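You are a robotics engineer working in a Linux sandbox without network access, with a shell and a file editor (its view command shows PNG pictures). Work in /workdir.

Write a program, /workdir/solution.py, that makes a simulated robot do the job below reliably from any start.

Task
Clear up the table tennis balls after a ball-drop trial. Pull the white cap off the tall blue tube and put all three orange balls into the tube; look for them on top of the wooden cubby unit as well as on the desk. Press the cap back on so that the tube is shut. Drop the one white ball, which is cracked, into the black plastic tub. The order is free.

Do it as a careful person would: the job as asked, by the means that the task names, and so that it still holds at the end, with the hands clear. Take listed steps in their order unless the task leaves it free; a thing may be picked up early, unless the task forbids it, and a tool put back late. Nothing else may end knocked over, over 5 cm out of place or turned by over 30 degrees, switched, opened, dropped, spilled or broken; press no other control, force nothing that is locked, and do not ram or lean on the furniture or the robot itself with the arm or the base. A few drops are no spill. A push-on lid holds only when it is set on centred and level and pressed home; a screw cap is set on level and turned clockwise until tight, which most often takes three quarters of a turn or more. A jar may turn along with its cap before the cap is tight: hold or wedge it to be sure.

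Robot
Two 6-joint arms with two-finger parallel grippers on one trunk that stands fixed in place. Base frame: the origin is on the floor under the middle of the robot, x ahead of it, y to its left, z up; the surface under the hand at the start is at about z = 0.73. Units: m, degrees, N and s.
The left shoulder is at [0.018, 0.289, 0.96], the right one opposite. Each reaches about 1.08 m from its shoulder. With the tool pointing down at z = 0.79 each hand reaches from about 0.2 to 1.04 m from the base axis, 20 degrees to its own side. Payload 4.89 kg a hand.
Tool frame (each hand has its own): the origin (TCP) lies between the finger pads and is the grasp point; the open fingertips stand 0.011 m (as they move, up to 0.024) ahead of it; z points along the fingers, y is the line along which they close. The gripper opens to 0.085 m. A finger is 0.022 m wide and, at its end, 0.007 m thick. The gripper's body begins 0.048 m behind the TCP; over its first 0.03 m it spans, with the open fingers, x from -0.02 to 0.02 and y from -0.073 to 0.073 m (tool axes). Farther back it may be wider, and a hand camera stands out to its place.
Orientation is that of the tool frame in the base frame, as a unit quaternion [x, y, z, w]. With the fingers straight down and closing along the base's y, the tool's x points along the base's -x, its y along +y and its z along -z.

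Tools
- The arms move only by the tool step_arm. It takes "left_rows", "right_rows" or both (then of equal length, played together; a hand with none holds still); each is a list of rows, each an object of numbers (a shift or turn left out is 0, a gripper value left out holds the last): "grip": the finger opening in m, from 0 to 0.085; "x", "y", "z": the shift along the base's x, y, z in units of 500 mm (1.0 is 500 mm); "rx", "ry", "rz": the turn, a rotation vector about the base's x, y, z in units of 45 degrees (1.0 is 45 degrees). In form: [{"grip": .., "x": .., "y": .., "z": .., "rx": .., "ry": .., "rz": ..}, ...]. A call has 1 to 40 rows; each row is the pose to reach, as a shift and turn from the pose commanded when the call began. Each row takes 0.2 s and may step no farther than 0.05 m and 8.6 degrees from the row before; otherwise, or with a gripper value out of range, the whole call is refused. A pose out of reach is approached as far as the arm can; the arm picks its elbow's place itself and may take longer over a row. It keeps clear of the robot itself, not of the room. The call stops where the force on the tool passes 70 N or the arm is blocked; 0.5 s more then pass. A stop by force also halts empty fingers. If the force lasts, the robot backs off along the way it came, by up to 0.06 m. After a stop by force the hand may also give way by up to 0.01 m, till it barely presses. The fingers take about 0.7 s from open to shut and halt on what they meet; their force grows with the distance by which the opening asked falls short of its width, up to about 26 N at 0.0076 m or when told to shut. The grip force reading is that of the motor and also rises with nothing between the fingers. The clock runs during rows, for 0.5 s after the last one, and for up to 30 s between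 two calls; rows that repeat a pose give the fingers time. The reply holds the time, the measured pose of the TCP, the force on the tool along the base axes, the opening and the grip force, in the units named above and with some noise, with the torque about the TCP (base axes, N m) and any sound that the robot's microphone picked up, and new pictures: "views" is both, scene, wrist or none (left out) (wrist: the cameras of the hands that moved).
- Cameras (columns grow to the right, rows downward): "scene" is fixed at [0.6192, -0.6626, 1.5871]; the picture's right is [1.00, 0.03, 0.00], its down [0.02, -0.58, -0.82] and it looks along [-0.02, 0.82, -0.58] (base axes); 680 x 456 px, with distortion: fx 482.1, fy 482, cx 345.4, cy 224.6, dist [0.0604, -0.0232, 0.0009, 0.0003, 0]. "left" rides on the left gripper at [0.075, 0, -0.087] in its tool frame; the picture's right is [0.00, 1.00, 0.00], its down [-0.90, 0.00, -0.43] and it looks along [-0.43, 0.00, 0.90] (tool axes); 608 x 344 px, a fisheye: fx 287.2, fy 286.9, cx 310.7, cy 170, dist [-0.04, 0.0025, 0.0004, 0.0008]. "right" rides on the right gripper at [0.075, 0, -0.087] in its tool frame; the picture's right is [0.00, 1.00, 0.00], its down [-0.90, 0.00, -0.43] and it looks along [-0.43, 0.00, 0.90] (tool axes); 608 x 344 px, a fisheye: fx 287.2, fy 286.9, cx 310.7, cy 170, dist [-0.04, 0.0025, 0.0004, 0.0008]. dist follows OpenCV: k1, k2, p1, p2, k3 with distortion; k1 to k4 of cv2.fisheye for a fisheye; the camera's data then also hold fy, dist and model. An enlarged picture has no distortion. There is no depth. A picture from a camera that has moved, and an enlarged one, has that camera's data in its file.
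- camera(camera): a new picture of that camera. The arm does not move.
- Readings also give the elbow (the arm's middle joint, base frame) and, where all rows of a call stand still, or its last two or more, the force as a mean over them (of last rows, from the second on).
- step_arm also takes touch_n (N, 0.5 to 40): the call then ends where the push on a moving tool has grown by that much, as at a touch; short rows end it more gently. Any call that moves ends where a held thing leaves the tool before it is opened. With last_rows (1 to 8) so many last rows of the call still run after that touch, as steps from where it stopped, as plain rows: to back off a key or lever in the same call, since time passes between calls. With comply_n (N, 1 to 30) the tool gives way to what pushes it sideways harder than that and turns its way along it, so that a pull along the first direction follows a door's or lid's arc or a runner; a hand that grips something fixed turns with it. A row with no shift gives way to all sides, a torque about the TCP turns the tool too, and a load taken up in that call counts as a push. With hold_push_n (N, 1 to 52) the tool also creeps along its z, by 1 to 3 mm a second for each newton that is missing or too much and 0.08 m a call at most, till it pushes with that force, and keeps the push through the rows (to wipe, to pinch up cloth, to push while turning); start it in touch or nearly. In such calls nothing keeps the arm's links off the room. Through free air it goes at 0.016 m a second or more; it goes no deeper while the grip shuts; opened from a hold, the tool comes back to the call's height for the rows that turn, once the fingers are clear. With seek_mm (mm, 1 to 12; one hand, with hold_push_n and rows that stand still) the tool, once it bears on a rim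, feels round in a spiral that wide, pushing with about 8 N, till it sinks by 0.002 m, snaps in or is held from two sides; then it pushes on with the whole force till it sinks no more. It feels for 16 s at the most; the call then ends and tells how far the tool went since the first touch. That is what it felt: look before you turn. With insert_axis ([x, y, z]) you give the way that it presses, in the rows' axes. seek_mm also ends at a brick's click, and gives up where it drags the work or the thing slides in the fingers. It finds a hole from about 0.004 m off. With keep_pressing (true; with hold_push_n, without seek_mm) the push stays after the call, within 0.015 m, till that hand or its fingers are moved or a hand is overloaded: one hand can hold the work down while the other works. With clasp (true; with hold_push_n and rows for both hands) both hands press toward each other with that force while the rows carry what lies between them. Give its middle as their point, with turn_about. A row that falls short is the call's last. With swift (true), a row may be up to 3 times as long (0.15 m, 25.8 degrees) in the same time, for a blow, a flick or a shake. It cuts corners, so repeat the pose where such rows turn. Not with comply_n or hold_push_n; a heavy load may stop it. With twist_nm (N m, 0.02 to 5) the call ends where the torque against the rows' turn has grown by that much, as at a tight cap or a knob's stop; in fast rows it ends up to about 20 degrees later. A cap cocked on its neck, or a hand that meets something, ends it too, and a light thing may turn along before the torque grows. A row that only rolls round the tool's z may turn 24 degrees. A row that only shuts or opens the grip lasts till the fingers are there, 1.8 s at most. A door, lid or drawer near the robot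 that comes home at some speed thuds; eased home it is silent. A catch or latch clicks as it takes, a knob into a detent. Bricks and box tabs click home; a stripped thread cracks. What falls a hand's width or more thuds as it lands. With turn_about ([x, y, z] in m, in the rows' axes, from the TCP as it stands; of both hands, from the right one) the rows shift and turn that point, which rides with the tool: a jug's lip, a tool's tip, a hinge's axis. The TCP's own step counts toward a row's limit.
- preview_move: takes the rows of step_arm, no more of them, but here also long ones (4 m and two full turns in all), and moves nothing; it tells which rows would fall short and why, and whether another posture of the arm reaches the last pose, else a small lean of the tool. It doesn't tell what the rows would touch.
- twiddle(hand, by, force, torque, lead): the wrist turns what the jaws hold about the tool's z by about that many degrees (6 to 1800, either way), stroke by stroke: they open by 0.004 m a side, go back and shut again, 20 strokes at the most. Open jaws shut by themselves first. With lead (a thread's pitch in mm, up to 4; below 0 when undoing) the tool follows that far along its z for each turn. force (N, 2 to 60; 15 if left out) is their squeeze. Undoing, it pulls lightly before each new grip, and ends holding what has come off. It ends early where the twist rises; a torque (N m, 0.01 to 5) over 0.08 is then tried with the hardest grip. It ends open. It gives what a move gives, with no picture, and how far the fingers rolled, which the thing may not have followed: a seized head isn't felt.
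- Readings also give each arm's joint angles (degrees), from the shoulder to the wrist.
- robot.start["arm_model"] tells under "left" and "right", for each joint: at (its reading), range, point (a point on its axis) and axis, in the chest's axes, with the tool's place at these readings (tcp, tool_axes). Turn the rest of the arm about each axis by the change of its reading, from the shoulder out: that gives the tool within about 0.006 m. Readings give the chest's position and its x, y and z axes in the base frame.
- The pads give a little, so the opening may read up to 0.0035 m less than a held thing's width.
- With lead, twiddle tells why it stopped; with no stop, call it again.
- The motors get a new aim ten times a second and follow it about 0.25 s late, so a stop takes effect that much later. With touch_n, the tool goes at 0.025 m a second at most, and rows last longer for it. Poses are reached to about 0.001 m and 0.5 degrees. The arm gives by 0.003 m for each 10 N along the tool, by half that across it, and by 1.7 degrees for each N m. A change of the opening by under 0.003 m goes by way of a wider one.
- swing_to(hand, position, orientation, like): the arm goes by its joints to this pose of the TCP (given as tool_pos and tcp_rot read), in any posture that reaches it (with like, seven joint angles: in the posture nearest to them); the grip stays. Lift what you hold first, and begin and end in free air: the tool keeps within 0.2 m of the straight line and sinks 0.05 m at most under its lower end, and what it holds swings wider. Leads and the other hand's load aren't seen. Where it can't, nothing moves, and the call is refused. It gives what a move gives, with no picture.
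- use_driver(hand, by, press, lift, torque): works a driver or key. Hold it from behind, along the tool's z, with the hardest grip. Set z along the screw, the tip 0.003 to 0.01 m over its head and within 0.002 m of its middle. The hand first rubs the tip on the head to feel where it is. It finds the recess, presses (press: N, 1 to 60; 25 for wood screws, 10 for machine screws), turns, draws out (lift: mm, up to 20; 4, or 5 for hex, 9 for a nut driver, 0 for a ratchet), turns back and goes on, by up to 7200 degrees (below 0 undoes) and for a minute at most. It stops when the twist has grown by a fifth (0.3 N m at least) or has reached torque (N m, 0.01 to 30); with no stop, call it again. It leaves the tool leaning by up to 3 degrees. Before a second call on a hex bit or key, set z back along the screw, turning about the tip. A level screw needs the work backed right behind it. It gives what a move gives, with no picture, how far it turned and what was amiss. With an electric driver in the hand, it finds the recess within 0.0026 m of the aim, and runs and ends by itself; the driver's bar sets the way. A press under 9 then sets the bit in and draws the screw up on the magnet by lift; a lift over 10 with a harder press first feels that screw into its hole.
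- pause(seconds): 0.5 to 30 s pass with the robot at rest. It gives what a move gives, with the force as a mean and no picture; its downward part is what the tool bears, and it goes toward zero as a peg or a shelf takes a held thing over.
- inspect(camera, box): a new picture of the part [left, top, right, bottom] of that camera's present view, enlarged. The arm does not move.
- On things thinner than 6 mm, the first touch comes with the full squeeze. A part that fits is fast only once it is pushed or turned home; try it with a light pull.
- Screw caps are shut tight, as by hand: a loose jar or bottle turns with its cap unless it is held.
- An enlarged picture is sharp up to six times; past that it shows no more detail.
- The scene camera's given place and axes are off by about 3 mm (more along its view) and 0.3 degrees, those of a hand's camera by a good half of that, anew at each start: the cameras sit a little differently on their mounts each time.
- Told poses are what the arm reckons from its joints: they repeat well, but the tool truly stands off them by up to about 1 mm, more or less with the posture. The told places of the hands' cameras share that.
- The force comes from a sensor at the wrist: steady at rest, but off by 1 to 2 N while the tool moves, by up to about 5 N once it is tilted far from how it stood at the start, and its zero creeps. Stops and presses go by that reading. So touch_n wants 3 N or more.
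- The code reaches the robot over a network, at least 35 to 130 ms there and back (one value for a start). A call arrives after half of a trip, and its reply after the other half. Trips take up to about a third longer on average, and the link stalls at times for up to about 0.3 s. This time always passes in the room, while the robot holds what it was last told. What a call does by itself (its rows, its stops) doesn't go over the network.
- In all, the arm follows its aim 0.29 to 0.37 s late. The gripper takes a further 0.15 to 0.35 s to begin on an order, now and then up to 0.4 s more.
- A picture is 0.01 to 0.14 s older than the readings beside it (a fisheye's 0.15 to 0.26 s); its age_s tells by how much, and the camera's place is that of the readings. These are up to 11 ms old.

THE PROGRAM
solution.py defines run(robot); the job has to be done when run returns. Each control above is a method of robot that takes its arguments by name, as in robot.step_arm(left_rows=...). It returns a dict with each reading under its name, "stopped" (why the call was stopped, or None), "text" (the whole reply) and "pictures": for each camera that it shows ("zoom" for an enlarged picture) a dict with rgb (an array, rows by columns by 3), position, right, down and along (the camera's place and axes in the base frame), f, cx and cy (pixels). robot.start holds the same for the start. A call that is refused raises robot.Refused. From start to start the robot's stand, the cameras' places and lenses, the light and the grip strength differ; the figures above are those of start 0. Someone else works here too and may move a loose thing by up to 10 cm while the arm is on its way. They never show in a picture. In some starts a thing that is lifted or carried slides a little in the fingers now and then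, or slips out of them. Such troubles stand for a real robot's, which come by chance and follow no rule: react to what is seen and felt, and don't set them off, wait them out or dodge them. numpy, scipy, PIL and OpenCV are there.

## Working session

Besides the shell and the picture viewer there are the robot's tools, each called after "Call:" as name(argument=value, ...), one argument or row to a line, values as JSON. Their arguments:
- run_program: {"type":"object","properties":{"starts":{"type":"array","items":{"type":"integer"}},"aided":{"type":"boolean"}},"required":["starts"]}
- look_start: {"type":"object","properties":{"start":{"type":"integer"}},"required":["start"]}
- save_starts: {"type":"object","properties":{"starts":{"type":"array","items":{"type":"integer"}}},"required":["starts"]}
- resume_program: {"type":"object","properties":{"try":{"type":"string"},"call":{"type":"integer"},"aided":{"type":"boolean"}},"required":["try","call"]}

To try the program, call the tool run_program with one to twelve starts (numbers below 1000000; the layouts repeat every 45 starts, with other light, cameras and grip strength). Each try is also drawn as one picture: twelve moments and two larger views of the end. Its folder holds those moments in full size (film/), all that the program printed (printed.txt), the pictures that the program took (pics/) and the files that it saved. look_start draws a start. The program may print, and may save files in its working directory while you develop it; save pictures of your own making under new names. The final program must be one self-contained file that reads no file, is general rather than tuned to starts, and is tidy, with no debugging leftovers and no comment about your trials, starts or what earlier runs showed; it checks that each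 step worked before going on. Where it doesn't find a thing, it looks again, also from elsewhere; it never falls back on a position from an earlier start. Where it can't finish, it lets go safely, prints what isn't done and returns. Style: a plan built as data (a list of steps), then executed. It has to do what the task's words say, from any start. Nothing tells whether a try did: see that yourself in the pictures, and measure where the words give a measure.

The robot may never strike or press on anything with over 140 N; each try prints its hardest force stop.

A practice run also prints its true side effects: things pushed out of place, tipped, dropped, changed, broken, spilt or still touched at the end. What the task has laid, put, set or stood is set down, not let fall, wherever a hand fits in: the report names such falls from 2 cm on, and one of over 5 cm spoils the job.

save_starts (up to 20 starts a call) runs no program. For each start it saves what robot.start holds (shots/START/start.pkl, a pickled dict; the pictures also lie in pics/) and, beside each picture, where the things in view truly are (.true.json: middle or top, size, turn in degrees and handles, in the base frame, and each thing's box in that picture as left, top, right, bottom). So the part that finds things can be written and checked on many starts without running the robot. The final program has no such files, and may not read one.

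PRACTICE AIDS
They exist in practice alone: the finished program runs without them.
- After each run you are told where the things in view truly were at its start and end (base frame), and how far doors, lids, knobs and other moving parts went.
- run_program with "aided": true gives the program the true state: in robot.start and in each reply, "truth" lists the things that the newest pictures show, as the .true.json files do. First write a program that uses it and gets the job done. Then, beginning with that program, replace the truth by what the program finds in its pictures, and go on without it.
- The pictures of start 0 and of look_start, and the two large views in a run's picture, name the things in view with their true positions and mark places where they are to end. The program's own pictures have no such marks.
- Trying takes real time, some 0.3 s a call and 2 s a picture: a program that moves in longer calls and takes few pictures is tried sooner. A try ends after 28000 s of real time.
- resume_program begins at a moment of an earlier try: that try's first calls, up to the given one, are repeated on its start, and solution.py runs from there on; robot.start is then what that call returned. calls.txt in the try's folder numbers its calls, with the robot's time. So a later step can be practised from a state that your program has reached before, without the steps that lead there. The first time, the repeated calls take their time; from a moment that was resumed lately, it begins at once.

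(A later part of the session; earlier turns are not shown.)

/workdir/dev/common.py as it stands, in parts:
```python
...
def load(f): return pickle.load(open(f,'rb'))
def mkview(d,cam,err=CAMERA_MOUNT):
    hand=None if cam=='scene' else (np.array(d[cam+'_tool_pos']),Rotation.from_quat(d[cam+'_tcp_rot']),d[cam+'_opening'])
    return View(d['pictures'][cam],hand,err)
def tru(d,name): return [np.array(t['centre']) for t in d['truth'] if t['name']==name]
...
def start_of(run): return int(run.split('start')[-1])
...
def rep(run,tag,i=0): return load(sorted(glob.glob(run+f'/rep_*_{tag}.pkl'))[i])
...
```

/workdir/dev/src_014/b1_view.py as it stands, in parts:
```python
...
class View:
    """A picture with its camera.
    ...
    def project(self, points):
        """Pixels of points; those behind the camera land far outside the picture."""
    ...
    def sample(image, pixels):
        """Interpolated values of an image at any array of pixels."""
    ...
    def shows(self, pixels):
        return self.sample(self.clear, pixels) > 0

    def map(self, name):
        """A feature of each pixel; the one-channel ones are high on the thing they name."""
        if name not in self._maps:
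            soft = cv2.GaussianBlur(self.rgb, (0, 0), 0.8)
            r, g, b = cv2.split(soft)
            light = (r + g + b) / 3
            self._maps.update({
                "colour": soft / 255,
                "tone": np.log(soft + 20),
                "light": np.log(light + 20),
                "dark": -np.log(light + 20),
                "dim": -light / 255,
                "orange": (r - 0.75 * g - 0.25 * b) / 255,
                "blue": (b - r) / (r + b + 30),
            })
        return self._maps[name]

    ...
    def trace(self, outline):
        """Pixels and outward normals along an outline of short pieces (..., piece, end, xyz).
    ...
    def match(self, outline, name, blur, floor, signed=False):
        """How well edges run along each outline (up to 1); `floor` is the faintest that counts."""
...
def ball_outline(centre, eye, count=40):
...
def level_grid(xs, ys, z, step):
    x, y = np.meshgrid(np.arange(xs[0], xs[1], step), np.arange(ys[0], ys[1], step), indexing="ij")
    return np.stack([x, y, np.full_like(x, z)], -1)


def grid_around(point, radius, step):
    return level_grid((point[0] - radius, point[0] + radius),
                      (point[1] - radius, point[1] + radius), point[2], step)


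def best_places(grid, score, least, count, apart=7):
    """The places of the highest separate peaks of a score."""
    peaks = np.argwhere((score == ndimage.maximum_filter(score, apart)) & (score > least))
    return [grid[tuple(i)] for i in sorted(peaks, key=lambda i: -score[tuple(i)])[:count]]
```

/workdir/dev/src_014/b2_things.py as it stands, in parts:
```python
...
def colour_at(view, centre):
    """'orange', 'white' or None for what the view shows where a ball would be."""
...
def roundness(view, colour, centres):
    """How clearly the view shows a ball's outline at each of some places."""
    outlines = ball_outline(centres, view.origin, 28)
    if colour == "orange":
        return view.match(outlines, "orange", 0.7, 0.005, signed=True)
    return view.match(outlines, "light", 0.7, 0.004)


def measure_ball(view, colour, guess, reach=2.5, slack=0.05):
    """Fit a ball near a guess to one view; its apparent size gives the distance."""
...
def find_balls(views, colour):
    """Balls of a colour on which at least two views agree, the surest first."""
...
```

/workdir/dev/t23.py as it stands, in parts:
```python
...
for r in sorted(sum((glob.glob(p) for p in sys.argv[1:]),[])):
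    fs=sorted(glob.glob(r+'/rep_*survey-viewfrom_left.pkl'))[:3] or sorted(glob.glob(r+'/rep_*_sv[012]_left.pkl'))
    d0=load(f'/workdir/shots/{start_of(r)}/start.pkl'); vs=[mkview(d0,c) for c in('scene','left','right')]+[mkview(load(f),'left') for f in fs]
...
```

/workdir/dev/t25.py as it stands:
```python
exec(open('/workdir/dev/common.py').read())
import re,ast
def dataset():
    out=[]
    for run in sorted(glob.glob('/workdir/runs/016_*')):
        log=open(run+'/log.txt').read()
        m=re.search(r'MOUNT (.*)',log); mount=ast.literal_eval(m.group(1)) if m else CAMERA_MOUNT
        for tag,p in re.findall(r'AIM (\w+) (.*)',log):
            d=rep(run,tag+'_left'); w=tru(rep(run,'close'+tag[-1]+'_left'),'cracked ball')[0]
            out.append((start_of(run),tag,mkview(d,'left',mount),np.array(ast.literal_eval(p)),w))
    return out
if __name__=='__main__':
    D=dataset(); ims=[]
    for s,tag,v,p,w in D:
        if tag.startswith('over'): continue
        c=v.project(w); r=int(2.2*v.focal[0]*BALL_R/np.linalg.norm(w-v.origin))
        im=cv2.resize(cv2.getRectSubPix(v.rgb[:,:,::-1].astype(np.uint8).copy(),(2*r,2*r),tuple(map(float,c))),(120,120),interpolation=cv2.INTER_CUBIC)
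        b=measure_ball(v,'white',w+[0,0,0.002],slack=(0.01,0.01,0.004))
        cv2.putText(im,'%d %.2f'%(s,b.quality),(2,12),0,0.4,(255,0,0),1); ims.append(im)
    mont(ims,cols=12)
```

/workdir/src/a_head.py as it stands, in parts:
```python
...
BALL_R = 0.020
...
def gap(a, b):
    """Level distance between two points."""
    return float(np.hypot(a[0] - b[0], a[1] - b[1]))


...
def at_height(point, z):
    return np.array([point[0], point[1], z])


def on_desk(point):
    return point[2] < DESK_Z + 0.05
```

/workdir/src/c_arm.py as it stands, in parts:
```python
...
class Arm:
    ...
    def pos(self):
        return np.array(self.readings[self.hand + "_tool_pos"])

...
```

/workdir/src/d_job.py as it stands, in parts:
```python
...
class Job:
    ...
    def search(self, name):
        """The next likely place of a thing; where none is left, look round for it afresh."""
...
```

View /workdir/dev/m1.png

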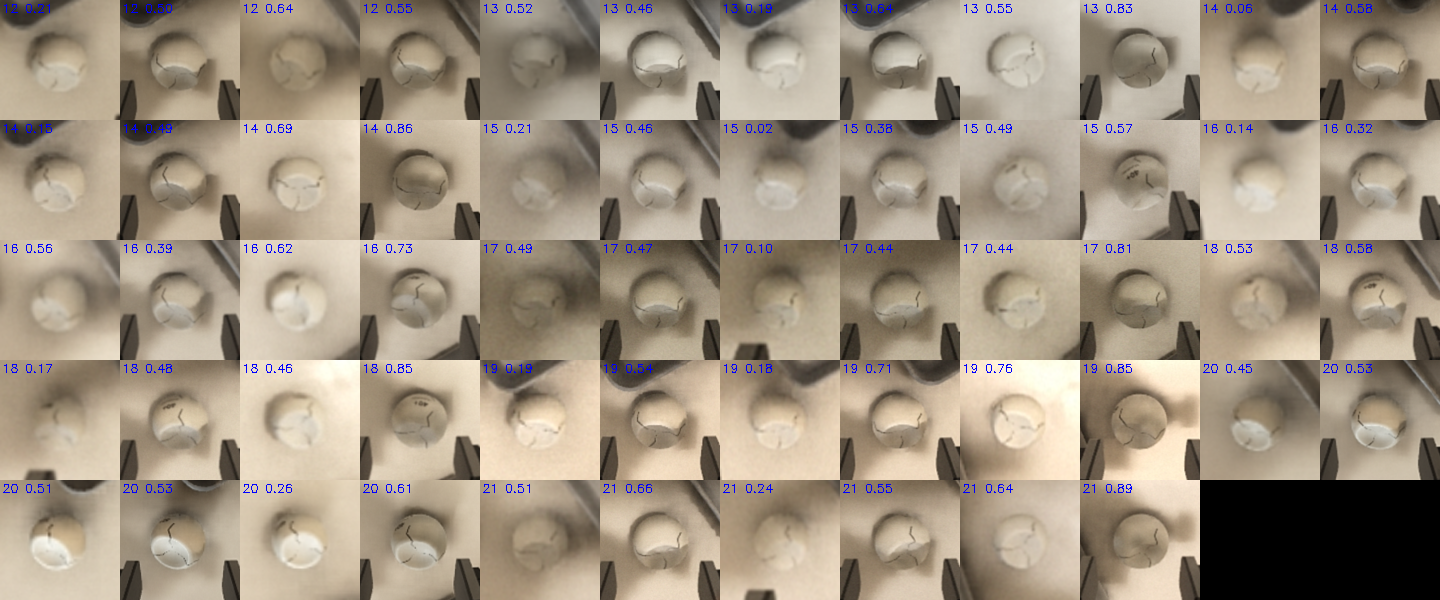

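```bash
cd /workdir; cat > dev/t26.py <<'EOF'
src=open('/workdir/dev/t25.py').read().split("if __name__")[0]; exec(src)
D=dataset()
for run in sorted(glob.glob('/workdir/runs/013_*')):
    for i,tag in enumerate(('far','close')):
        d=rep(run,'dropwhiteball-pick_left',i); w=tru(d,'cracked ball') or tru(rep(run,'survey-viewfrom_left'),'cracked ball')
        D.append((100+start_of(run),tag+'T',mkview(d,'left'),w[0],w[0]))
pickle.dump([(s,t,dict(v.__dict__),p,w) for s,t,v,p,w in D],open('/tmp/wd.pkl','wb'))
def rings(v,c,shares,n=20):
    rim=v.trace(ball_outline(c,v.origin,n))[0]; mid=v.project(c)[...,None,:]
    return np.concatenate([mid+(rim-mid)*s for s in shares],-2)
def feats(v,c):
    L=v.map('light'); out={}
    o=ball_outline(c,v.origin,28)
    out['r07']=v.match(o,'light',0.7,0.004); out['r15']=v.match(o,'light',1.5,0.003)
    ins,ou=rings(v,c,(0.2,0.45,0.7,0.95)),rings(v,c,(1.5,1.8))
    for s in (1.5,3):
        h=np.abs(cv2.GaussianBlur(L,(0,0),0.7)-cv2.GaussianBlur(L,(0,0),s)); n=np.percentile(h[v.clear>0],30)
        fl=0.004*s; e=(h*h/(h*h+fl*fl)).astype(np.float32); e=cv2.GaussianBlur(e,(0,0),1.5)
        out['in%g'%s]=v.sample(e,ins).mean(-1); out['out%g'%s]=v.sample(e,ou).mean(-1)
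    li,lo=v.sample(L,ins),v.sample(L,ou)
    out['dark']=np.clip(np.median(lo,-1)-np.percentile(li,10,axis=-1),0,1)
    out['bright']=np.clip(np.median(li,-1)-np.median(v.sample(L,rings(v,c,(1.2,))),-1),-0.3,0.15)
    t=v.sample(v.map('tone'),ins); t=t-t.mean(-1,keepdims=True); out['hue']=np.clip(t.std(-2).max(-1),0,0.15)
    out['shown']=v.shows(ins).mean(-1)
    return out
X=[]
for s,tag,v,p,w in D:
    p=at_height(p,0.75); step=1.3*np.linalg.norm(p-v.origin)/v.focal[0]
    g=grid_around(p,0.06 if 'close' in tag else 0.13,step*(1.5 if 'close' in tag else 1)); f=feats(v,g)
    X.append((s,tag,g.astype(np.float32),{k:x.astype(np.float32) for k,x in f.items()},w))
pickle.dump(X,open('/tmp/wf.pkl','wb'))
EOF
time python3 dev/t26.py; cat > dev/t27.py <<'EOF'
import pickle,numpy as np,sys
from scipy.optimize import minimize
np.set_printoptions(precision=2,suppress=True,linewidth=200)
X=pickle.load(open('/tmp/wf.pkl','rb')); K=list(X[0][3])
def ev(wt,show=False):
    res={}
    for s,tag,g,f,w in X:
        sc=sum(wt[k]*f[k] for k in wt)-9*(f['shown']<0.6); d=np.hypot(*(g-w)[...,:2].T).T
        near=d<0.012; i=np.argmax(np.where(near,sc,-99)); pos=sc.flat[i]; neg=sc[d>0.03].max()
        res.setdefault(tag[:-1]+('T' if tag[-1]=='T' else ''),[]).append((pos,neg,d.flat[i]*1000))
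    for k,r in res.items():
        r=np.array(r); print('  %-7s n%d wins %d  pos min %.2f p10 %.2f | neg max %.2f p90 %.2f | err med %.1f max %.1f'%(k,len(r),(r[:,0]>r[:,1]).sum(),r[:,0].min(),np.percentile(r[:,0],10),r[:,1].max(),np.percentile(r[:,1],90),np.median(r[:,2]),r[:,2].max()))
def train(keys):
    rng=np.random.default_rng(0); wt={k:0 for k in keys}; wt[keys[0]]=1; N=[[] for _ in X]
    for it in range(5):
        data=[]
        for n,(s,tag,g,f,w) in enumerate(X):
            F=np.stack([f[k] for k in keys],-1).reshape(-1,len(keys)); d=np.hypot(*(g-w)[...,:2].T).T.ravel(); ok=f['shown'].ravel()>0.6
            sc=F@np.array([wt[k] for k in keys]); i=np.argmax(np.where(d<0.004,sc,-99))
            N[n]+=list(np.argsort(-np.where((d>0.012)&ok,sc,-99))[:300:3]); data.append((F[i],F[N[n]]))
        P=np.array([p for p,_ in data]); Q=np.concatenate([q for _,q in data])
        def loss(w): return np.logaddexp(0,-(P@w[:-1]+w[-1])).sum()*5+np.logaddexp(0,Q@w[:-1]+w[-1]).sum()/10+0.003*(w[:-1]**2).sum()
        w=minimize(loss,np.zeros(len(keys)+1),method='L-BFGS-B').x; wt=dict(zip(keys,w[:-1]/np.abs(w[0])))
    print({k:round(float(x),2) for k,x in wt.items()}); ev(wt)
if __name__=='__main__':
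    print('r07'); ev({'r07':1})
    train([k for k in K if k!='shown'])
    train(['r07','in3','out3','dark']); train(['r07','in1.5','out1.5','dark']); train(['r15','in3','out3','bright','hue'])
EOF
time python3 dev/t27.py
```

```text
r07
  far     n29 wins 9  pos min 0.30 p10 0.38 | neg max 0.93 p90 0.92 | err med 8.7 max 11.9
  over    n29 wins 6  pos min 0.30 p10 0.46 | neg max 0.86 p90 0.79 | err med 2.8 max 12.0
  close   n29 wins 29  pos min 0.58 p10 0.63 | neg max 0.63 p90 0.59 | err med 2.3 max 7.7
  farT    n12 wins 12  pos min 0.94 p10 0.95 | neg max 0.93 p90 0.92 | err med 2.7 max 5.3
  closeT  n12 wins 12  pos min 0.95 p10 0.95 | neg max 0.87 p90 0.84 | err med 4.0 max 5.8
{'r07': 1.0, 'r15': -0.69, 'in1.5': 0.17, 'out1.5': -0.11, 'in3': 0.19, 'out3': -0.3, 'dark': -0.06, 'bright': 0.28, 'hue': -1.58}
  far     n29 wins 29  pos min 0.22 p10 0.25 | neg max 0.29 p90 0.26 | err med 3.5 max 11.2
  over    n29 wins 29  pos min 0.25 p10 0.28 | neg max 0.25 p90 0.22 | err med 1.9 max 8.0
  close   n29 wins 29  pos min 0.23 p10 0.26 | neg max 0.21 p90 0.20 | err med 1.8 max 7.4
  farT    n12 wins 12  pos min 0.25 p10 0.27 | neg max 0.24 p90 0.23 | err med 3.2 max 7.5
  closeT  n12 wins 12  pos min 0.30 p10 0.30 | neg max 0.25 p90 0.20 | err med 4.0 max 7.4
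{'r07': 1.0, 'in3': 0.67, 'out3': -0.49, 'dark': -0.36}
  far     n29 wins 9  pos min 0.47 p10 0.52 | neg max 1.19 p90 1.13 | err med 6.6 max 11.7
  over    n29 wins 12  pos min 0.46 p10 0.64 | neg max 1.14 p90 0.97 | err med 3.3 max 10.2
  close   n29 wins 29  pos min 0.70 p10 0.75 | neg max 0.58 p90 0.55 | err med 2.1 max 7.7
  farT    n12 wins 12  pos min 1.08 p10 1.08 | neg max 1.10 p90 1.09 | err med 2.7 max 5.3
  closeT  n12 wins 12  pos min 1.09 p10 1.10 | neg max 0.95 p90 0.90 | err med 4.0 max 5.8
{'r07': 1.0, 'in1.5': 0.72, 'out1.5': -0.63, 'dark': -0.45}
  far     n29 wins 9  pos min 0.40 p10 0.46 | neg max 1.10 p90 1.06 | err med 6.6 max 11.7
  over    n29 wins 12  pos min 0.37 p10 0.59 | neg max 1.06 p90 0.91 | err med 2.8 max 10.2
  close   n29 wins 29  pos min 0.61 p10 0.68 | neg max 0.52 p90 0.49 | err med 1.9 max 7.7
  farT    n12 wins 8  pos min 0.99 p10 1.00 | neg max 1.04 p90 1.03 | err med 2.7 max 5.3
  closeT  n12 wins 12  pos min 1.02 p10 1.02 | neg max 0.92 p90 0.89 | err med 4.0 max 5.2
{'r15': 1.0, 'in3': 1.69, 'out3': -1.95, 'bright': 1.74, 'hue': -5.3}
  far     n29 wins 24  pos min 0.65 p10 0.70 | neg max 0.96 p90 0.82 | err med 6.3 max 11.4
  over    n29 wins 29  pos min 0.79 p10 0.84 | neg max 1.13 p90 0.97 | err med 3.1 max 8.9
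  close   n29 wins 29  pos min 0.83 p10 0.94 | neg max 0.76 p90 0.64 | err med 3.1 max 11.1
  farT    n12 wins 12  pos min 0.93 p10 0.99 | neg max 0.83 p90 0.75 | err med 2.0 max 4.1
  closeT  n12 wins 12  pos min 1.12 p10 1.16 | neg max 0.68 p90 0.64 | err med 3.0 max 6.0
real	2m33.361s
user	2m23.202s
sys	0m13.229s

real	0m9.835s
user	0m17.855s
sys	0m0.202s
```

```bash
cd /workdir; cat > dev/t28.py <<'EOF'
exec(open('/workdir/dev/common.py').read())
X=pickle.load(open('/tmp/wf.pkl','rb')); D=pickle.load(open('/tmp/wd.pkl','rb'))
for (s,tag,g,f,w),(_,_,vd,_,_) in zip(X,D):
    v=View.__new__(View); v.__dict__=vd; v._maps={}
    r=v.focal[0]*BALL_R/np.linalg.norm(w-v.origin)
    c=v.sample(cv2.GaussianBlur(v.map('colour'),(0,0),r/3),v.project(g))+1e-3; R,G,B=np.moveaxis(c,-1,0)
    ok=(R>0.18)&(G/R>0.72)&(G/R<1.15)&(B/R>0.55)&(B/R<1.2)
    f['shown']=f['shown']*ok
pickle.dump(X,open('/tmp/wf.pkl','wb'))
EOF
python3 dev/t28.py; python3 - <<'EOF'
import sys; sys.path.insert(0,'/workdir/dev')
from t27 import *
print('r07'); ev({'r07':1})
train([k for k in K if k!='shown'])
for ks in (['r07','r15'],['r07','in3','out3'],['r07','in1.5','out1.5'],['r07','r15','in3','out3'],['r07','r15','in1.5','out1.5'],['r07','in3','out3','dark'],['r07','r15','in3','out3','dark']): train(ks)
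EOF
```

```text
r07
  far     n29 wins 10  pos min 0.30 p10 0.38 | neg max 0.79 p90 0.73 | err med 8.7 max 11.9
  over    n29 wins 17  pos min 0.30 p10 0.46 | neg max 0.63 p90 0.59 | err med 2.8 max 12.0
  close   n29 wins 29  pos min 0.58 p10 0.63 | neg max 0.63 p90 0.59 | err med 2.3 max 7.7
  farT    n12 wins 12  pos min 0.94 p10 0.95 | neg max 0.68 p90 0.68 | err med 2.7 max 5.3
  closeT  n12 wins 12  pos min 0.95 p10 0.95 | neg max 0.56 p90 0.56 | err med 4.0 max 5.8
{'r07': 1.0, 'r15': -0.67, 'in1.5': 0.16, 'out1.5': -0.11, 'in3': 0.13, 'out3': -0.29, 'dark': -0.07, 'bright': 0.27, 'hue': -0.36}
  far     n29 wins 29  pos min 0.22 p10 0.25 | neg max 0.27 p90 0.23 | err med 3.1 max 11.2
  over    n29 wins 29  pos min 0.23 p10 0.28 | neg max 0.25 p90 0.22 | err med 1.9 max 8.0
  close   n29 wins 29  pos min 0.23 p10 0.27 | neg max 0.20 p90 0.20 | err med 1.5 max 7.4
  farT    n12 wins 12  pos min 0.28 p10 0.29 | neg max 0.22 p90 0.21 | err med 2.7 max 5.3
  closeT  n12 wins 12  pos min 0.31 p10 0.32 | neg max 0.23 p90 0.22 | err med 3.7 max 5.7
{'r07': 1.0, 'r15': -0.68}
  far     n29 wins 23  pos min 0.17 p10 0.20 | neg max 0.27 p90 0.25 | err med 3.5 max 11.2
  over    n29 wins 23  pos min 0.21 p10 0.22 | neg max 0.27 p90 0.27 | err med 1.9 max 6.6
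  close   n29 wins 27  pos min 0.24 p10 0.25 | neg max 0.28 p90 0.25 | err med 1.5 max 10.8
  farT    n12 wins 12  pos min 0.31 p10 0.31 | neg max 0.25 p90 0.24 | err med 3.2 max 7.2
  closeT  n12 wins 11  pos min 0.30 p10 0.30 | neg max 0.34 p90 0.27 | err med 4.0 max 7.4
{'r07': 1.0, 'in3': 0.55, 'out3': -0.8}
  far     n29 wins 21  pos min 0.43 p10 0.48 | neg max 0.69 p90 0.62 | err med 5.0 max 11.7
  over    n29 wins 25  pos min 0.48 p10 0.61 | neg max 0.74 p90 0.68 | err med 3.2 max 9.4
  close   n29 wins 29  pos min 0.63 p10 0.67 | neg max 0.50 p90 0.46 | err med 2.1 max 7.7
  farT    n12 wins 12  pos min 0.81 p10 0.82 | neg max 0.72 p90 0.64 | err med 2.7 max 5.3
  closeT  n12 wins 12  pos min 0.87 p10 0.89 | neg max 0.41 p90 0.39 | err med 4.0 max 5.8
{'r07': 1.0, 'in1.5': 0.56, 'out1.5': -0.91}
  far     n29 wins 19  pos min 0.38 p10 0.45 | neg max 0.68 p90 0.58 | err med 6.3 max 11.7
  over    n29 wins 25  pos min 0.44 p10 0.60 | neg max 0.70 p90 0.64 | err med 2.9 max 9.4
  close   n29 wins 29  pos min 0.60 p10 0.65 | neg max 0.49 p90 0.44 | err med 2.3 max 7.7
  farT    n12 wins 12  pos min 0.77 p10 0.77 | neg max 0.73 p90 0.63 | err med 2.7 max 5.3
  closeT  n12 wins 12  pos min 0.80 p10 0.84 | neg max 0.40 p90 0.37 | err med 4.0 max 5.2
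{'r07': 1.0, 'r15': -0.65, 'in3': 0.13, 'out3': -0.26}
  far     n29 wins 28  pos min 0.20 p10 0.22 | neg max 0.26 p90 0.23 | err med 4.5 max 11.2
  over    n29 wins 29  pos min 0.23 p10 0.25 | neg max 0.26 p90 0.25 | err med 1.9 max 5.6
  close   n29 wins 29  pos min 0.22 p10 0.24 | neg max 0.24 p90 0.21 | err med 1.9 max 7.9
  farT    n12 wins 12  pos min 0.26 p10 0.26 | neg max 0.22 p90 0.22 | err med 2.7 max 5.3
  closeT  n12 wins 12  pos min 0.28 p10 0.29 | neg max 0.26 p90 0.24 | err med 4.4 max 7.4
{'r07': 1.0, 'r15': -0.66, 'in1.5': 0.12, 'out1.5': -0.28}
  far     n29 wins 28  pos min 0.19 p10 0.21 | neg max 0.25 p90 0.22 | err med 4.5 max 11.2
  over    n29 wins 29  pos min 0.23 p10 0.24 | neg max 0.25 p90 0.24 | err med 1.9 max 5.6
  close   n29 wins 29  pos min 0.21 p10 0.25 | neg max 0.24 p90 0.20 | err med 1.9 max 7.9
  farT    n12 wins 12  pos min 0.24 p10 0.25 | neg max 0.22 p90 0.22 | err med 3.1 max 5.3
  closeT  n12 wins 12  pos min 0.26 p10 0.27 | neg max 0.26 p90 0.23 | err med 4.0 max 7.4
{'r07': 1.0, 'in3': 0.99, 'out3': -1.01, 'dark': -0.46}
  far     n29 wins 23  pos min 0.51 p10 0.54 | neg max 0.69 p90 0.63 | err med 6.3 max 11.7
  over    n29 wins 28  pos min 0.53 p10 0.68 | neg max 0.73 p90 0.67 | err med 3.2 max 9.4
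  close   n29 wins 29  pos min 0.66 p10 0.74 | neg max 0.49 p90 0.44 | err med 2.3 max 7.7
  farT    n12 wins 12  pos min 0.97 p10 0.97 | neg max 0.77 p90 0.65 | err med 2.2 max 5.3
  closeT  n12 wins 12  pos min 1.02 p10 1.02 | neg max 0.52 p90 0.41 | err med 4.0 max 5.8
{'r07': 1.0, 'r15': -0.68, 'in3': 0.24, 'out3': -0.3, 'dark': -0.15}
  far     n29 wins 28  pos min 0.20 p10 0.23 | neg max 0.26 p90 0.23 | err med 3.1 max 11.2
  over    n29 wins 29  pos min 0.24 p10 0.25 | neg max 0.24 p90 0.22 | err med 1.9 max 8.0
  close   n29 wins 29  pos min 0.22 p10 0.23 | neg max 0.21 p90 0.19 | err med 1.9 max 7.9
  farT    n12 wins 12  pos min 0.28 p10 0.28 | neg max 0.23 p90 0.21 | err med 2.7 max 5.3
  closeT  n12 wins 12  pos min 0.29 p10 0.30 | neg max 0.23 p90 0.20 | err med 4.0 max 5.7
```

```bash
cd /workdir; cat > dev/t29.py <<'EOF'
exec(open('/workdir/dev/common.py').read())
from multiprocessing import Pool
D=pickle.load(open('/tmp/wd.pkl','rb'))
def rings(v,c,shares,n=16):
    rim=v.trace(ball_outline(c,v.origin,n))[0]; mid=v.project(c)[...,None,:]
    return np.concatenate([mid+(rim-mid)*s for s in shares],-2)
def feats(v,c):
    L=v.map('light'); out={}
    o=ball_outline(c,v.origin,28)
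    out['r07']=v.match(o,'light',0.7,0.004)
    for s in (2,4):
        v._maps['fine%d'%s]=L-cv2.GaussianBlur(L,(0,0),s)
        out['rf%d'%s]=v.match(o,'fine%d'%s,0.7,0.001*s)
    ins,ou,ou2=rings(v,c,(0.25,0.5,0.75)),rings(v,c,(1.5,1.8)),rings(v,c,(1.6,2.1))
    h=cv2.GaussianBlur(L,(0,0),0.7)-cv2.GaussianBlur(L,(0,0),3)
    for fl in (0.008,0.016):
        e=cv2.GaussianBlur(h*h/(h*h+fl*fl),(0,0),1.5)
        out['in%g'%fl]=v.sample(e,ins).mean(-1); out['out%g'%fl]=v.sample(e,ou).mean(-1); out['far%g'%fl]=v.sample(e,ou2).mean(-1)
    li,lo=v.sample(L,ins),v.sample(L,ou)
    out['dark']=np.clip(np.median(lo,-1)-li.min(-1),0,1)
    out['dark2']=np.clip(lo.mean(-1)-li.mean(-1),0,1)
    out['rng']=np.clip(li.std(-1)-0.12,0,1)
    col=v.sample(v.map('colour'),ins).mean(-2)+1e-3; R,G,B=np.moveaxis(col,-1,0)
    out['shown']=v.shows(ins).mean(-1)*((R>0.18)&(G/R>0.72)&(G/R<1.15)&(B/R>0.55)&(B/R<1.2))
    return out
def one(a):
    cv2.setNumThreads(1)
    s,tag,vd,p,w=a; v=View.__new__(View); v.__dict__=vd; v._maps={}
    p=at_height(p,0.75); step=1.3*np.linalg.norm(p-v.origin)/v.focal[0]
    g=grid_around(p,0.06 if 'close' in tag else 0.13,step*(1.5 if 'close' in tag else 1.2)); f=feats(v,g)
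    return (s,tag,g.astype(np.float32),{k:x.astype(np.float32) for k,x in f.items()},w)
if __name__=='__main__':
    print(os.cpu_count())
    pickle.dump(Pool(4).map(one,D),open('/tmp/wf.pkl','wb'))
EOF
time python3 dev/t29.py;  python3 - <<'EOF'
import sys; sys.path.insert(0,'/workdir/dev')
from t27 import *
train(['rf2']+[k for k in K if k not in('shown','rf2')])
for ks in (['rf2'],['rf2','in0.008','out0.008'],['rf2','in0.016','out0.016','rng'],['rf2','in0.008','out0.008','rng'],['rf4','in0.008','out0.008','rng'],['rf2','in0.008','far0.008','dark2'],['r07','in0.008','out0.008','rng']): train(ks)
EOF
```

```text
2
{'rf2': 1.0, 'r07': -0.07, 'rf4': 0.61, 'in0.008': 0.38, 'out0.008': 0.01, 'far0.008': 0.32, 'in0.016': -0.2, 'out0.016': -0.62, 'far0.016': -0.19, 'dark': -0.21, 'dark2': -0.3, 'rng': -0.37}
  far     n29 wins 29  pos min 0.74 p10 0.87 | neg max 0.67 p90 0.62 | err med 2.1 max 5.7
  over    n29 wins 29  pos min 0.80 p10 0.91 | neg max 0.74 p90 0.65 | err med 2.1 max 8.0
  close   n29 wins 29  pos min 0.73 p10 0.89 | neg max 0.61 p90 0.52 | err med 1.2 max 3.7
  farT    n12 wins 12  pos min 1.27 p10 1.29 | neg max 0.61 p90 0.60 | err med 3.3 max 5.4
  closeT  n12 wins 12  pos min 1.28 p10 1.33 | neg max 0.61 p90 0.54 | err med 3.2 max 5.2
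{'rf2': 1.0}
  far     n29 wins 29  pos min 0.46 p10 0.54 | neg max 0.53 p90 0.50 | err med 2.1 max 5.7
  over    n29 wins 27  pos min 0.48 p10 0.54 | neg max 0.63 p90 0.56 | err med 1.9 max 8.0
  close   n29 wins 29  pos min 0.49 p10 0.58 | neg max 0.47 p90 0.42 | err med 1.2 max 3.3
  farT    n12 wins 12  pos min 0.87 p10 0.88 | neg max 0.53 p90 0.49 | err med 3.3 max 5.4
  closeT  n12 wins 12  pos min 0.81 p10 0.84 | neg max 0.46 p90 0.44 | err med 3.3 max 5.8
{'rf2': 1.0, 'in0.008': 0.03, 'out0.008': -0.31}
  far     n29 wins 29  pos min 0.37 p10 0.42 | neg max 0.39 p90 0.36 | err med 2.1 max 5.7
  over    n29 wins 28  pos min 0.41 p10 0.47 | neg max 0.53 p90 0.45 | err med 1.9 max 8.0
  close   n29 wins 29  pos min 0.37 p10 0.47 | neg max 0.33 p90 0.32 | err med 1.2 max 3.3
  farT    n12 wins 12  pos min 0.68 p10 0.69 | neg max 0.40 p90 0.34 | err med 3.3 max 5.4
  closeT  n12 wins 12  pos min 0.65 p10 0.69 | neg max 0.29 p90 0.29 | err med 3.3 max 5.2
{'rf2': 1.0, 'in0.016': 0.05, 'out0.016': -0.43, 'rng': -0.51}
  far     n29 wins 29  pos min 0.38 p10 0.46 | neg max 0.39 p90 0.35 | err med 2.1 max 5.7
  over    n29 wins 29  pos min 0.45 p10 0.50 | neg max 0.44 p90 0.37 | err med 1.9 max 8.0
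  close   n29 wins 29  pos min 0.38 p10 0.46 | neg max 0.34 p90 0.30 | err med 1.2 max 3.3
  farT    n12 wins 12  pos min 0.65 p10 0.66 | neg max 0.35 p90 0.34 | err med 3.3 max 5.4
  closeT  n12 wins 12  pos min 0.65 p10 0.68 | neg max 0.26 p90 0.26 | err med 3.2 max 5.2
{'rf2': 1.0, 'in0.008': 0.09, 'out0.008': -0.35, 'rng': -0.63}
  far     n29 wins 29  pos min 0.38 p10 0.45 | neg max 0.39 p90 0.35 | err med 2.1 max 5.7
  over    n29 wins 29  pos min 0.44 p10 0.49 | neg max 0.44 p90 0.37 | err med 1.9 max 8.0
  close   n29 wins 29  pos min 0.38 p10 0.47 | neg max 0.34 p90 0.30 | err med 1.2 max 3.3
  farT    n12 wins 12  pos min 0.70 p10 0.70 | neg max 0.34 p90 0.34 | err med 3.3 max 5.4
  closeT  n12 wins 12  pos min 0.66 p10 0.69 | neg max 0.26 p90 0.26 | err med 3.2 max 5.2
{'rf4': 1.0, 'in0.008': 0.03, 'out0.008': -0.34, 'rng': -0.57}
  far     n29 wins 29  pos min 0.32 p10 0.42 | neg max 0.32 p90 0.28 | err med 2.2 max 8.5
  over    n29 wins 29  pos min 0.45 p10 0.49 | neg max 0.39 p90 0.33 | err med 1.9 max 5.8
  close   n29 wins 29  pos min 0.37 p10 0.47 | neg max 0.30 p90 0.26 | err med 1.0 max 3.8
  farT    n12 wins 12  pos min 0.65 p10 0.68 | neg max 0.35 p90 0.28 | err med 3.3 max 5.4
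  closeT  n12 wins 12  pos min 0.71 p10 0.71 | neg max 0.24 p90 0.19 | err med 3.6 max 5.2
{'rf2': 1.0, 'in0.008': 0.01, 'far0.008': -0.2, 'dark2': -0.25}
  far     n29 wins 29  pos min 0.39 p10 0.44 | neg max 0.39 p90 0.36 | err med 2.1 max 5.7
  over    n29 wins 28  pos min 0.42 p10 0.48 | neg max 0.56 p90 0.48 | err med 1.9 max 8.0
  close   n29 wins 29  pos min 0.40 p10 0.50 | neg max 0.36 p90 0.31 | err med 1.2 max 3.7
  farT    n12 wins 12  pos min 0.74 p10 0.74 | neg max 0.45 p90 0.38 | err med 3.3 max 5.4
  closeT  n12 wins 12  pos min 0.70 p10 0.73 | neg max 0.29 p90 0.29 | err med 3.3 max 5.8
{'r07': 1.0, 'in0.008': 0.73, 'out0.008': -0.68, 'rng': -2.32}
  far     n29 wins 24  pos min 0.46 p10 0.59 | neg max 0.78 p90 0.71 | err med 4.2 max 11.8
  over    n29 wins 26  pos min 0.52 p10 0.73 | neg max 0.80 p90 0.73 | err med 3.2 max 11.0
  close   n29 wins 29  pos min 0.54 p10 0.69 | neg max 0.63 p90 0.51 | err med 2.3 max 8.6
  farT    n12 wins 12  pos min 1.00 p10 1.01 | neg max 0.83 p90 0.71 | err med 2.7 max 5.1
  closeT  n12 wins 12  pos min 0.90 p10 0.93 | neg max 0.51 p90 0.48 | err med 3.6 max 5.2
real	1m0.224s
user	1m45.790s
sys	0m6.944s
```

```bash
cd /workdir; python3 - <<'EOF'
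def edit(p,pairs):
    s=open(p).read()
    for a,b in pairs:
        assert s.count(a)==1,(a,s.count(a)); s=s.replace(a,b)
    open(p,'w').write(s)
edit('/workdir/src/b1_view.py',[('''            light = (r + g + b) / 3
''','''            light = (r + g + b) / 3
            fine = np.log(light + 20) - cv2.GaussianBlur(np.log(light + 20), (0, 0), 2)
'''),('''                "dim": -light / 255,
''','''                "dim": -light / 255,
                "fine": fine,       # without soft shadows
''')])
edit('/workdir/src/b2_things.py',[('''view.match(outlines, "light", 0.7, 0.004)''','''view.match(outlines, "fine", 0.7, 0.002)''')])
EOF
cat > dev/t30.py <<'EOF'
exec(open('/workdir/dev/common.py').read())
from multiprocessing import Pool
D=pickle.load(open('/tmp/wd.pkl','rb'))
def one(a):
    cv2.setNumThreads(1)
    s,tag,vd,p,w=a; v=View.__new__(View); v.__dict__=vd; v._maps={}
    p=at_height(p,0.751); span=0.05 if 'close' in tag else 0.13
    grid=grid_around(p,span,1.3*np.linalg.norm(p-v.origin)/v.focal[0]); sc=roundness(v,'white',grid)
    out=[]
    for g in best_places(grid,sc,0.25,12,apart=11):
        if colour_at(v,g)!='white': continue
        b=measure_ball(v,'white',g,slack=(0.01,0.01,0.004))
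        out.append((gap(g,w),float(roundness(v,'white',g)),gap(b.centre,w),b.quality,b.centre[2]-w[2],gap(g,p)))
    return s,tag,np.array(out)
R=Pool(2).map(one,D); res={}
for s,tag,o in R:
    k=tag[:-1]+('T' if tag[-1]=='T' else ''); pos=o[o[:,0]<0.012]; neg=o[o[:,0]>0.03]
    if not len(pos): print('miss',s,tag); continue
    res.setdefault(k,[]).append(np.r_[pos[0][:5],neg[:,1].max() if len(neg) else 0,neg[:,3].max() if len(neg) else 0])
for k,r in res.items():
    r=np.array(r); print('%-6s grid: wins %d/%d pos %.2f neg %.2f err %.1f/%.1f | fit: wins %d pos %.2f neg %.2f err %.1f/%.1f dz %.1f..%.1f'%(k,(r[:,1]>r[:,5]).sum(),len(r),r[:,1].min(),r[:,5].max(),1e3*np.median(r[:,0]),1e3*r[:,0].max(),(r[:,3]>r[:,6]).sum(),r[:,3].min(),r[:,6].max(),1e3*np.median(r[:,2]),1e3*r[:,2].max(),1e3*r[:,4].min(),1e3*r[:,4].max()))
EOF
time python3 dev/t30.py
cat > dev/t31.py <<'EOF'
exec(open('/workdir/dev/common.py').read())
from multiprocessing import Pool
import re,ast
def plane(views):
    grid=level_grid((0.25,1.0),(-0.5,0.6),0.751,0.003); tot=0
    for v in views: tot=tot+np.maximum(roundness(v,'white',grid),0)**2
    P=best_places(grid,tot,0.05,6,apart=15)
    return [(p,sum(max(roundness(v,'white',p),0)**2 for v in views)) for p in P if sum(colour_at(v,p)=='white' for v in views)>=2]
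def one(a):
    cv2.setNumThreads(1); run,k=a
    if k is None:
        d=load('/workdir/shots/%d/start.pkl'%start_of(run)); views=[mkview(d,c) for c in('scene','left','right')]+[mkview(rep(run,'survey-viewfrom_left',i),'left') for i in range(3)]
        w=tru(rep(run,'survey-viewfrom_left'),'cracked ball')[0]
    else:
        m=re.search(r'MOUNT (.*)',open(run+'/log.txt').read()); mount=ast.literal_eval(m.group(1))
        views=[mkview(rep(run,'vp%d%d_left'%(k,n)),'left',mount) for n in (0,1,2,3,4)]+[mkview(rep(run,'sc%d_scene'%k),'scene')]
        w=tru(rep(run,'close%d_left'%k),'cracked ball')[0]
    t=time.time(); P=plane(views); t=time.time()-t
    B=[b for b in find_balls(views,'white') if on_desk(b.centre)]
    return '%s %s plane %s (%.1fs) | tri %s'%(run[-11:],k,' '.join('%s%.2f'%('*' if gap(p,w)<0.012 else '',q) for p,q in P[:4]),t,' '.join('%s%.2f'%('*' if gap(b.centre,w)<0.015 else '',b.quality) for b in B[:3]))
jobs=[(r,k) for r in sorted(glob.glob('/workdir/runs/016_*'))[1:] for k in (0,2)]+[(r,None) for r in sorted(glob.glob('/workdir/runs/013_*'))[:6]]
for l in Pool(2).imap(one,jobs): print(l)
EOF
time python3 dev/t31.py
```

```text
far    grid: wins 27/29 pos 0.45 neg 0.57 err 2.2/5.7 | fit: wins 28 pos 0.32 neg 0.42 err 2.9/8.7 dz 6.5..11.4
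over   grid: wins 29/29 pos 0.54 neg 0.71 err 2.1/7.4 | fit: wins 29 pos 0.31 neg 0.40 err 1.8/8.5 dz 5.6..11.2
close  grid: wins 29/29 pos 0.50 neg 0.51 err 1.1/3.9 | fit: wins 28 pos 0.33 neg 0.39 err 0.9/5.4 dz 2.1..8.6
farT   grid: wins 12/12 pos 0.86 neg 0.56 err 2.6/5.2 | fit: wins 12 pos 0.86 neg 0.41 err 2.0/4.5 dz 1.0..3.3
closeT grid: wins 12/12 pos 0.89 neg 0.46 err 2.4/5.0 | fit: wins 12 pos 0.65 neg 0.32 err 2.4/4.3 dz -1.1..2.4
016_start13 0 plane 2.07 1.56 *1.46 (7.3s) | tri *1.23
016_start13 2 plane 1.86 1.59 *1.55 (7.7s) | tri *1.26
016_start14 0 plane 1.39 0.87 (7.1s) | tri 
016_start14 2 plane 1.41 *1.01 (7.0s) | tri *1.21 0.60
016_start15 0 plane 1.35 0.84 (7.6s) | tri 
016_start15 2 plane *1.23 1.11 1.00 (7.2s) | tri *0.68
016_start16 0 plane 1.34 1.28 (7.3s) | tri 0.75
016_start16 2 plane 1.55 *1.45 1.32 (6.8s) | tri *1.91 0.68
016_start17 0 plane *1.31 1.29 (6.9s) | tri 
016_start17 2 plane 1.25 *0.97 0.90 (6.7s) | tri 
016_start18 0 plane 1.14 1.05 *0.90 (6.7s) | tri *0.81
016_start18 2 plane 1.13 1.00 0.93 (6.9s) | tri *0.71
016_start19 0 plane 1.56 1.35 1.03 1.00 (7.8s) | tri 
016_start19 2 plane 1.52 1.32 1.06 0.96 (6.9s) | tri 
016_start20 0 plane 1.43 *1.39 1.19 (7.0s) | tri 
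016_start20 2 plane *1.94 1.49 1.27 (7.1s) | tri *0.96
016_start21 0 plane 1.29 *1.27 0.96 0.92 (7.1s) | tri 0.69 0.58
016_start21 2 plane 1.26 1.23 *1.03 (6.9s) | tri 
013_start22 None plane *2.76 1.76 1.34 (6.9s) | tri *3.18 0.82
013_start26 None plane *2.62 1.28 1.20 0.99 (6.7s) | tri *3.80
013_start28 None plane *3.36 1.29 1.26 1.17 (7.3s) | tri *3.82
013_start29 None plane *3.61 1.34 1.15 1.14 (7.1s) | tri *3.61
013_start30 None plane *3.30 1.20 (7.3s) | tri *3.99 0.98
013_start31 None plane *3.61 1.08 (6.9s) | tri *3.94 0.68
real	0m22.147s
user	0m37.768s
sys	0m3.179s

real	2m22.597s
user	4m0.916s
sys	0m25.979s
```

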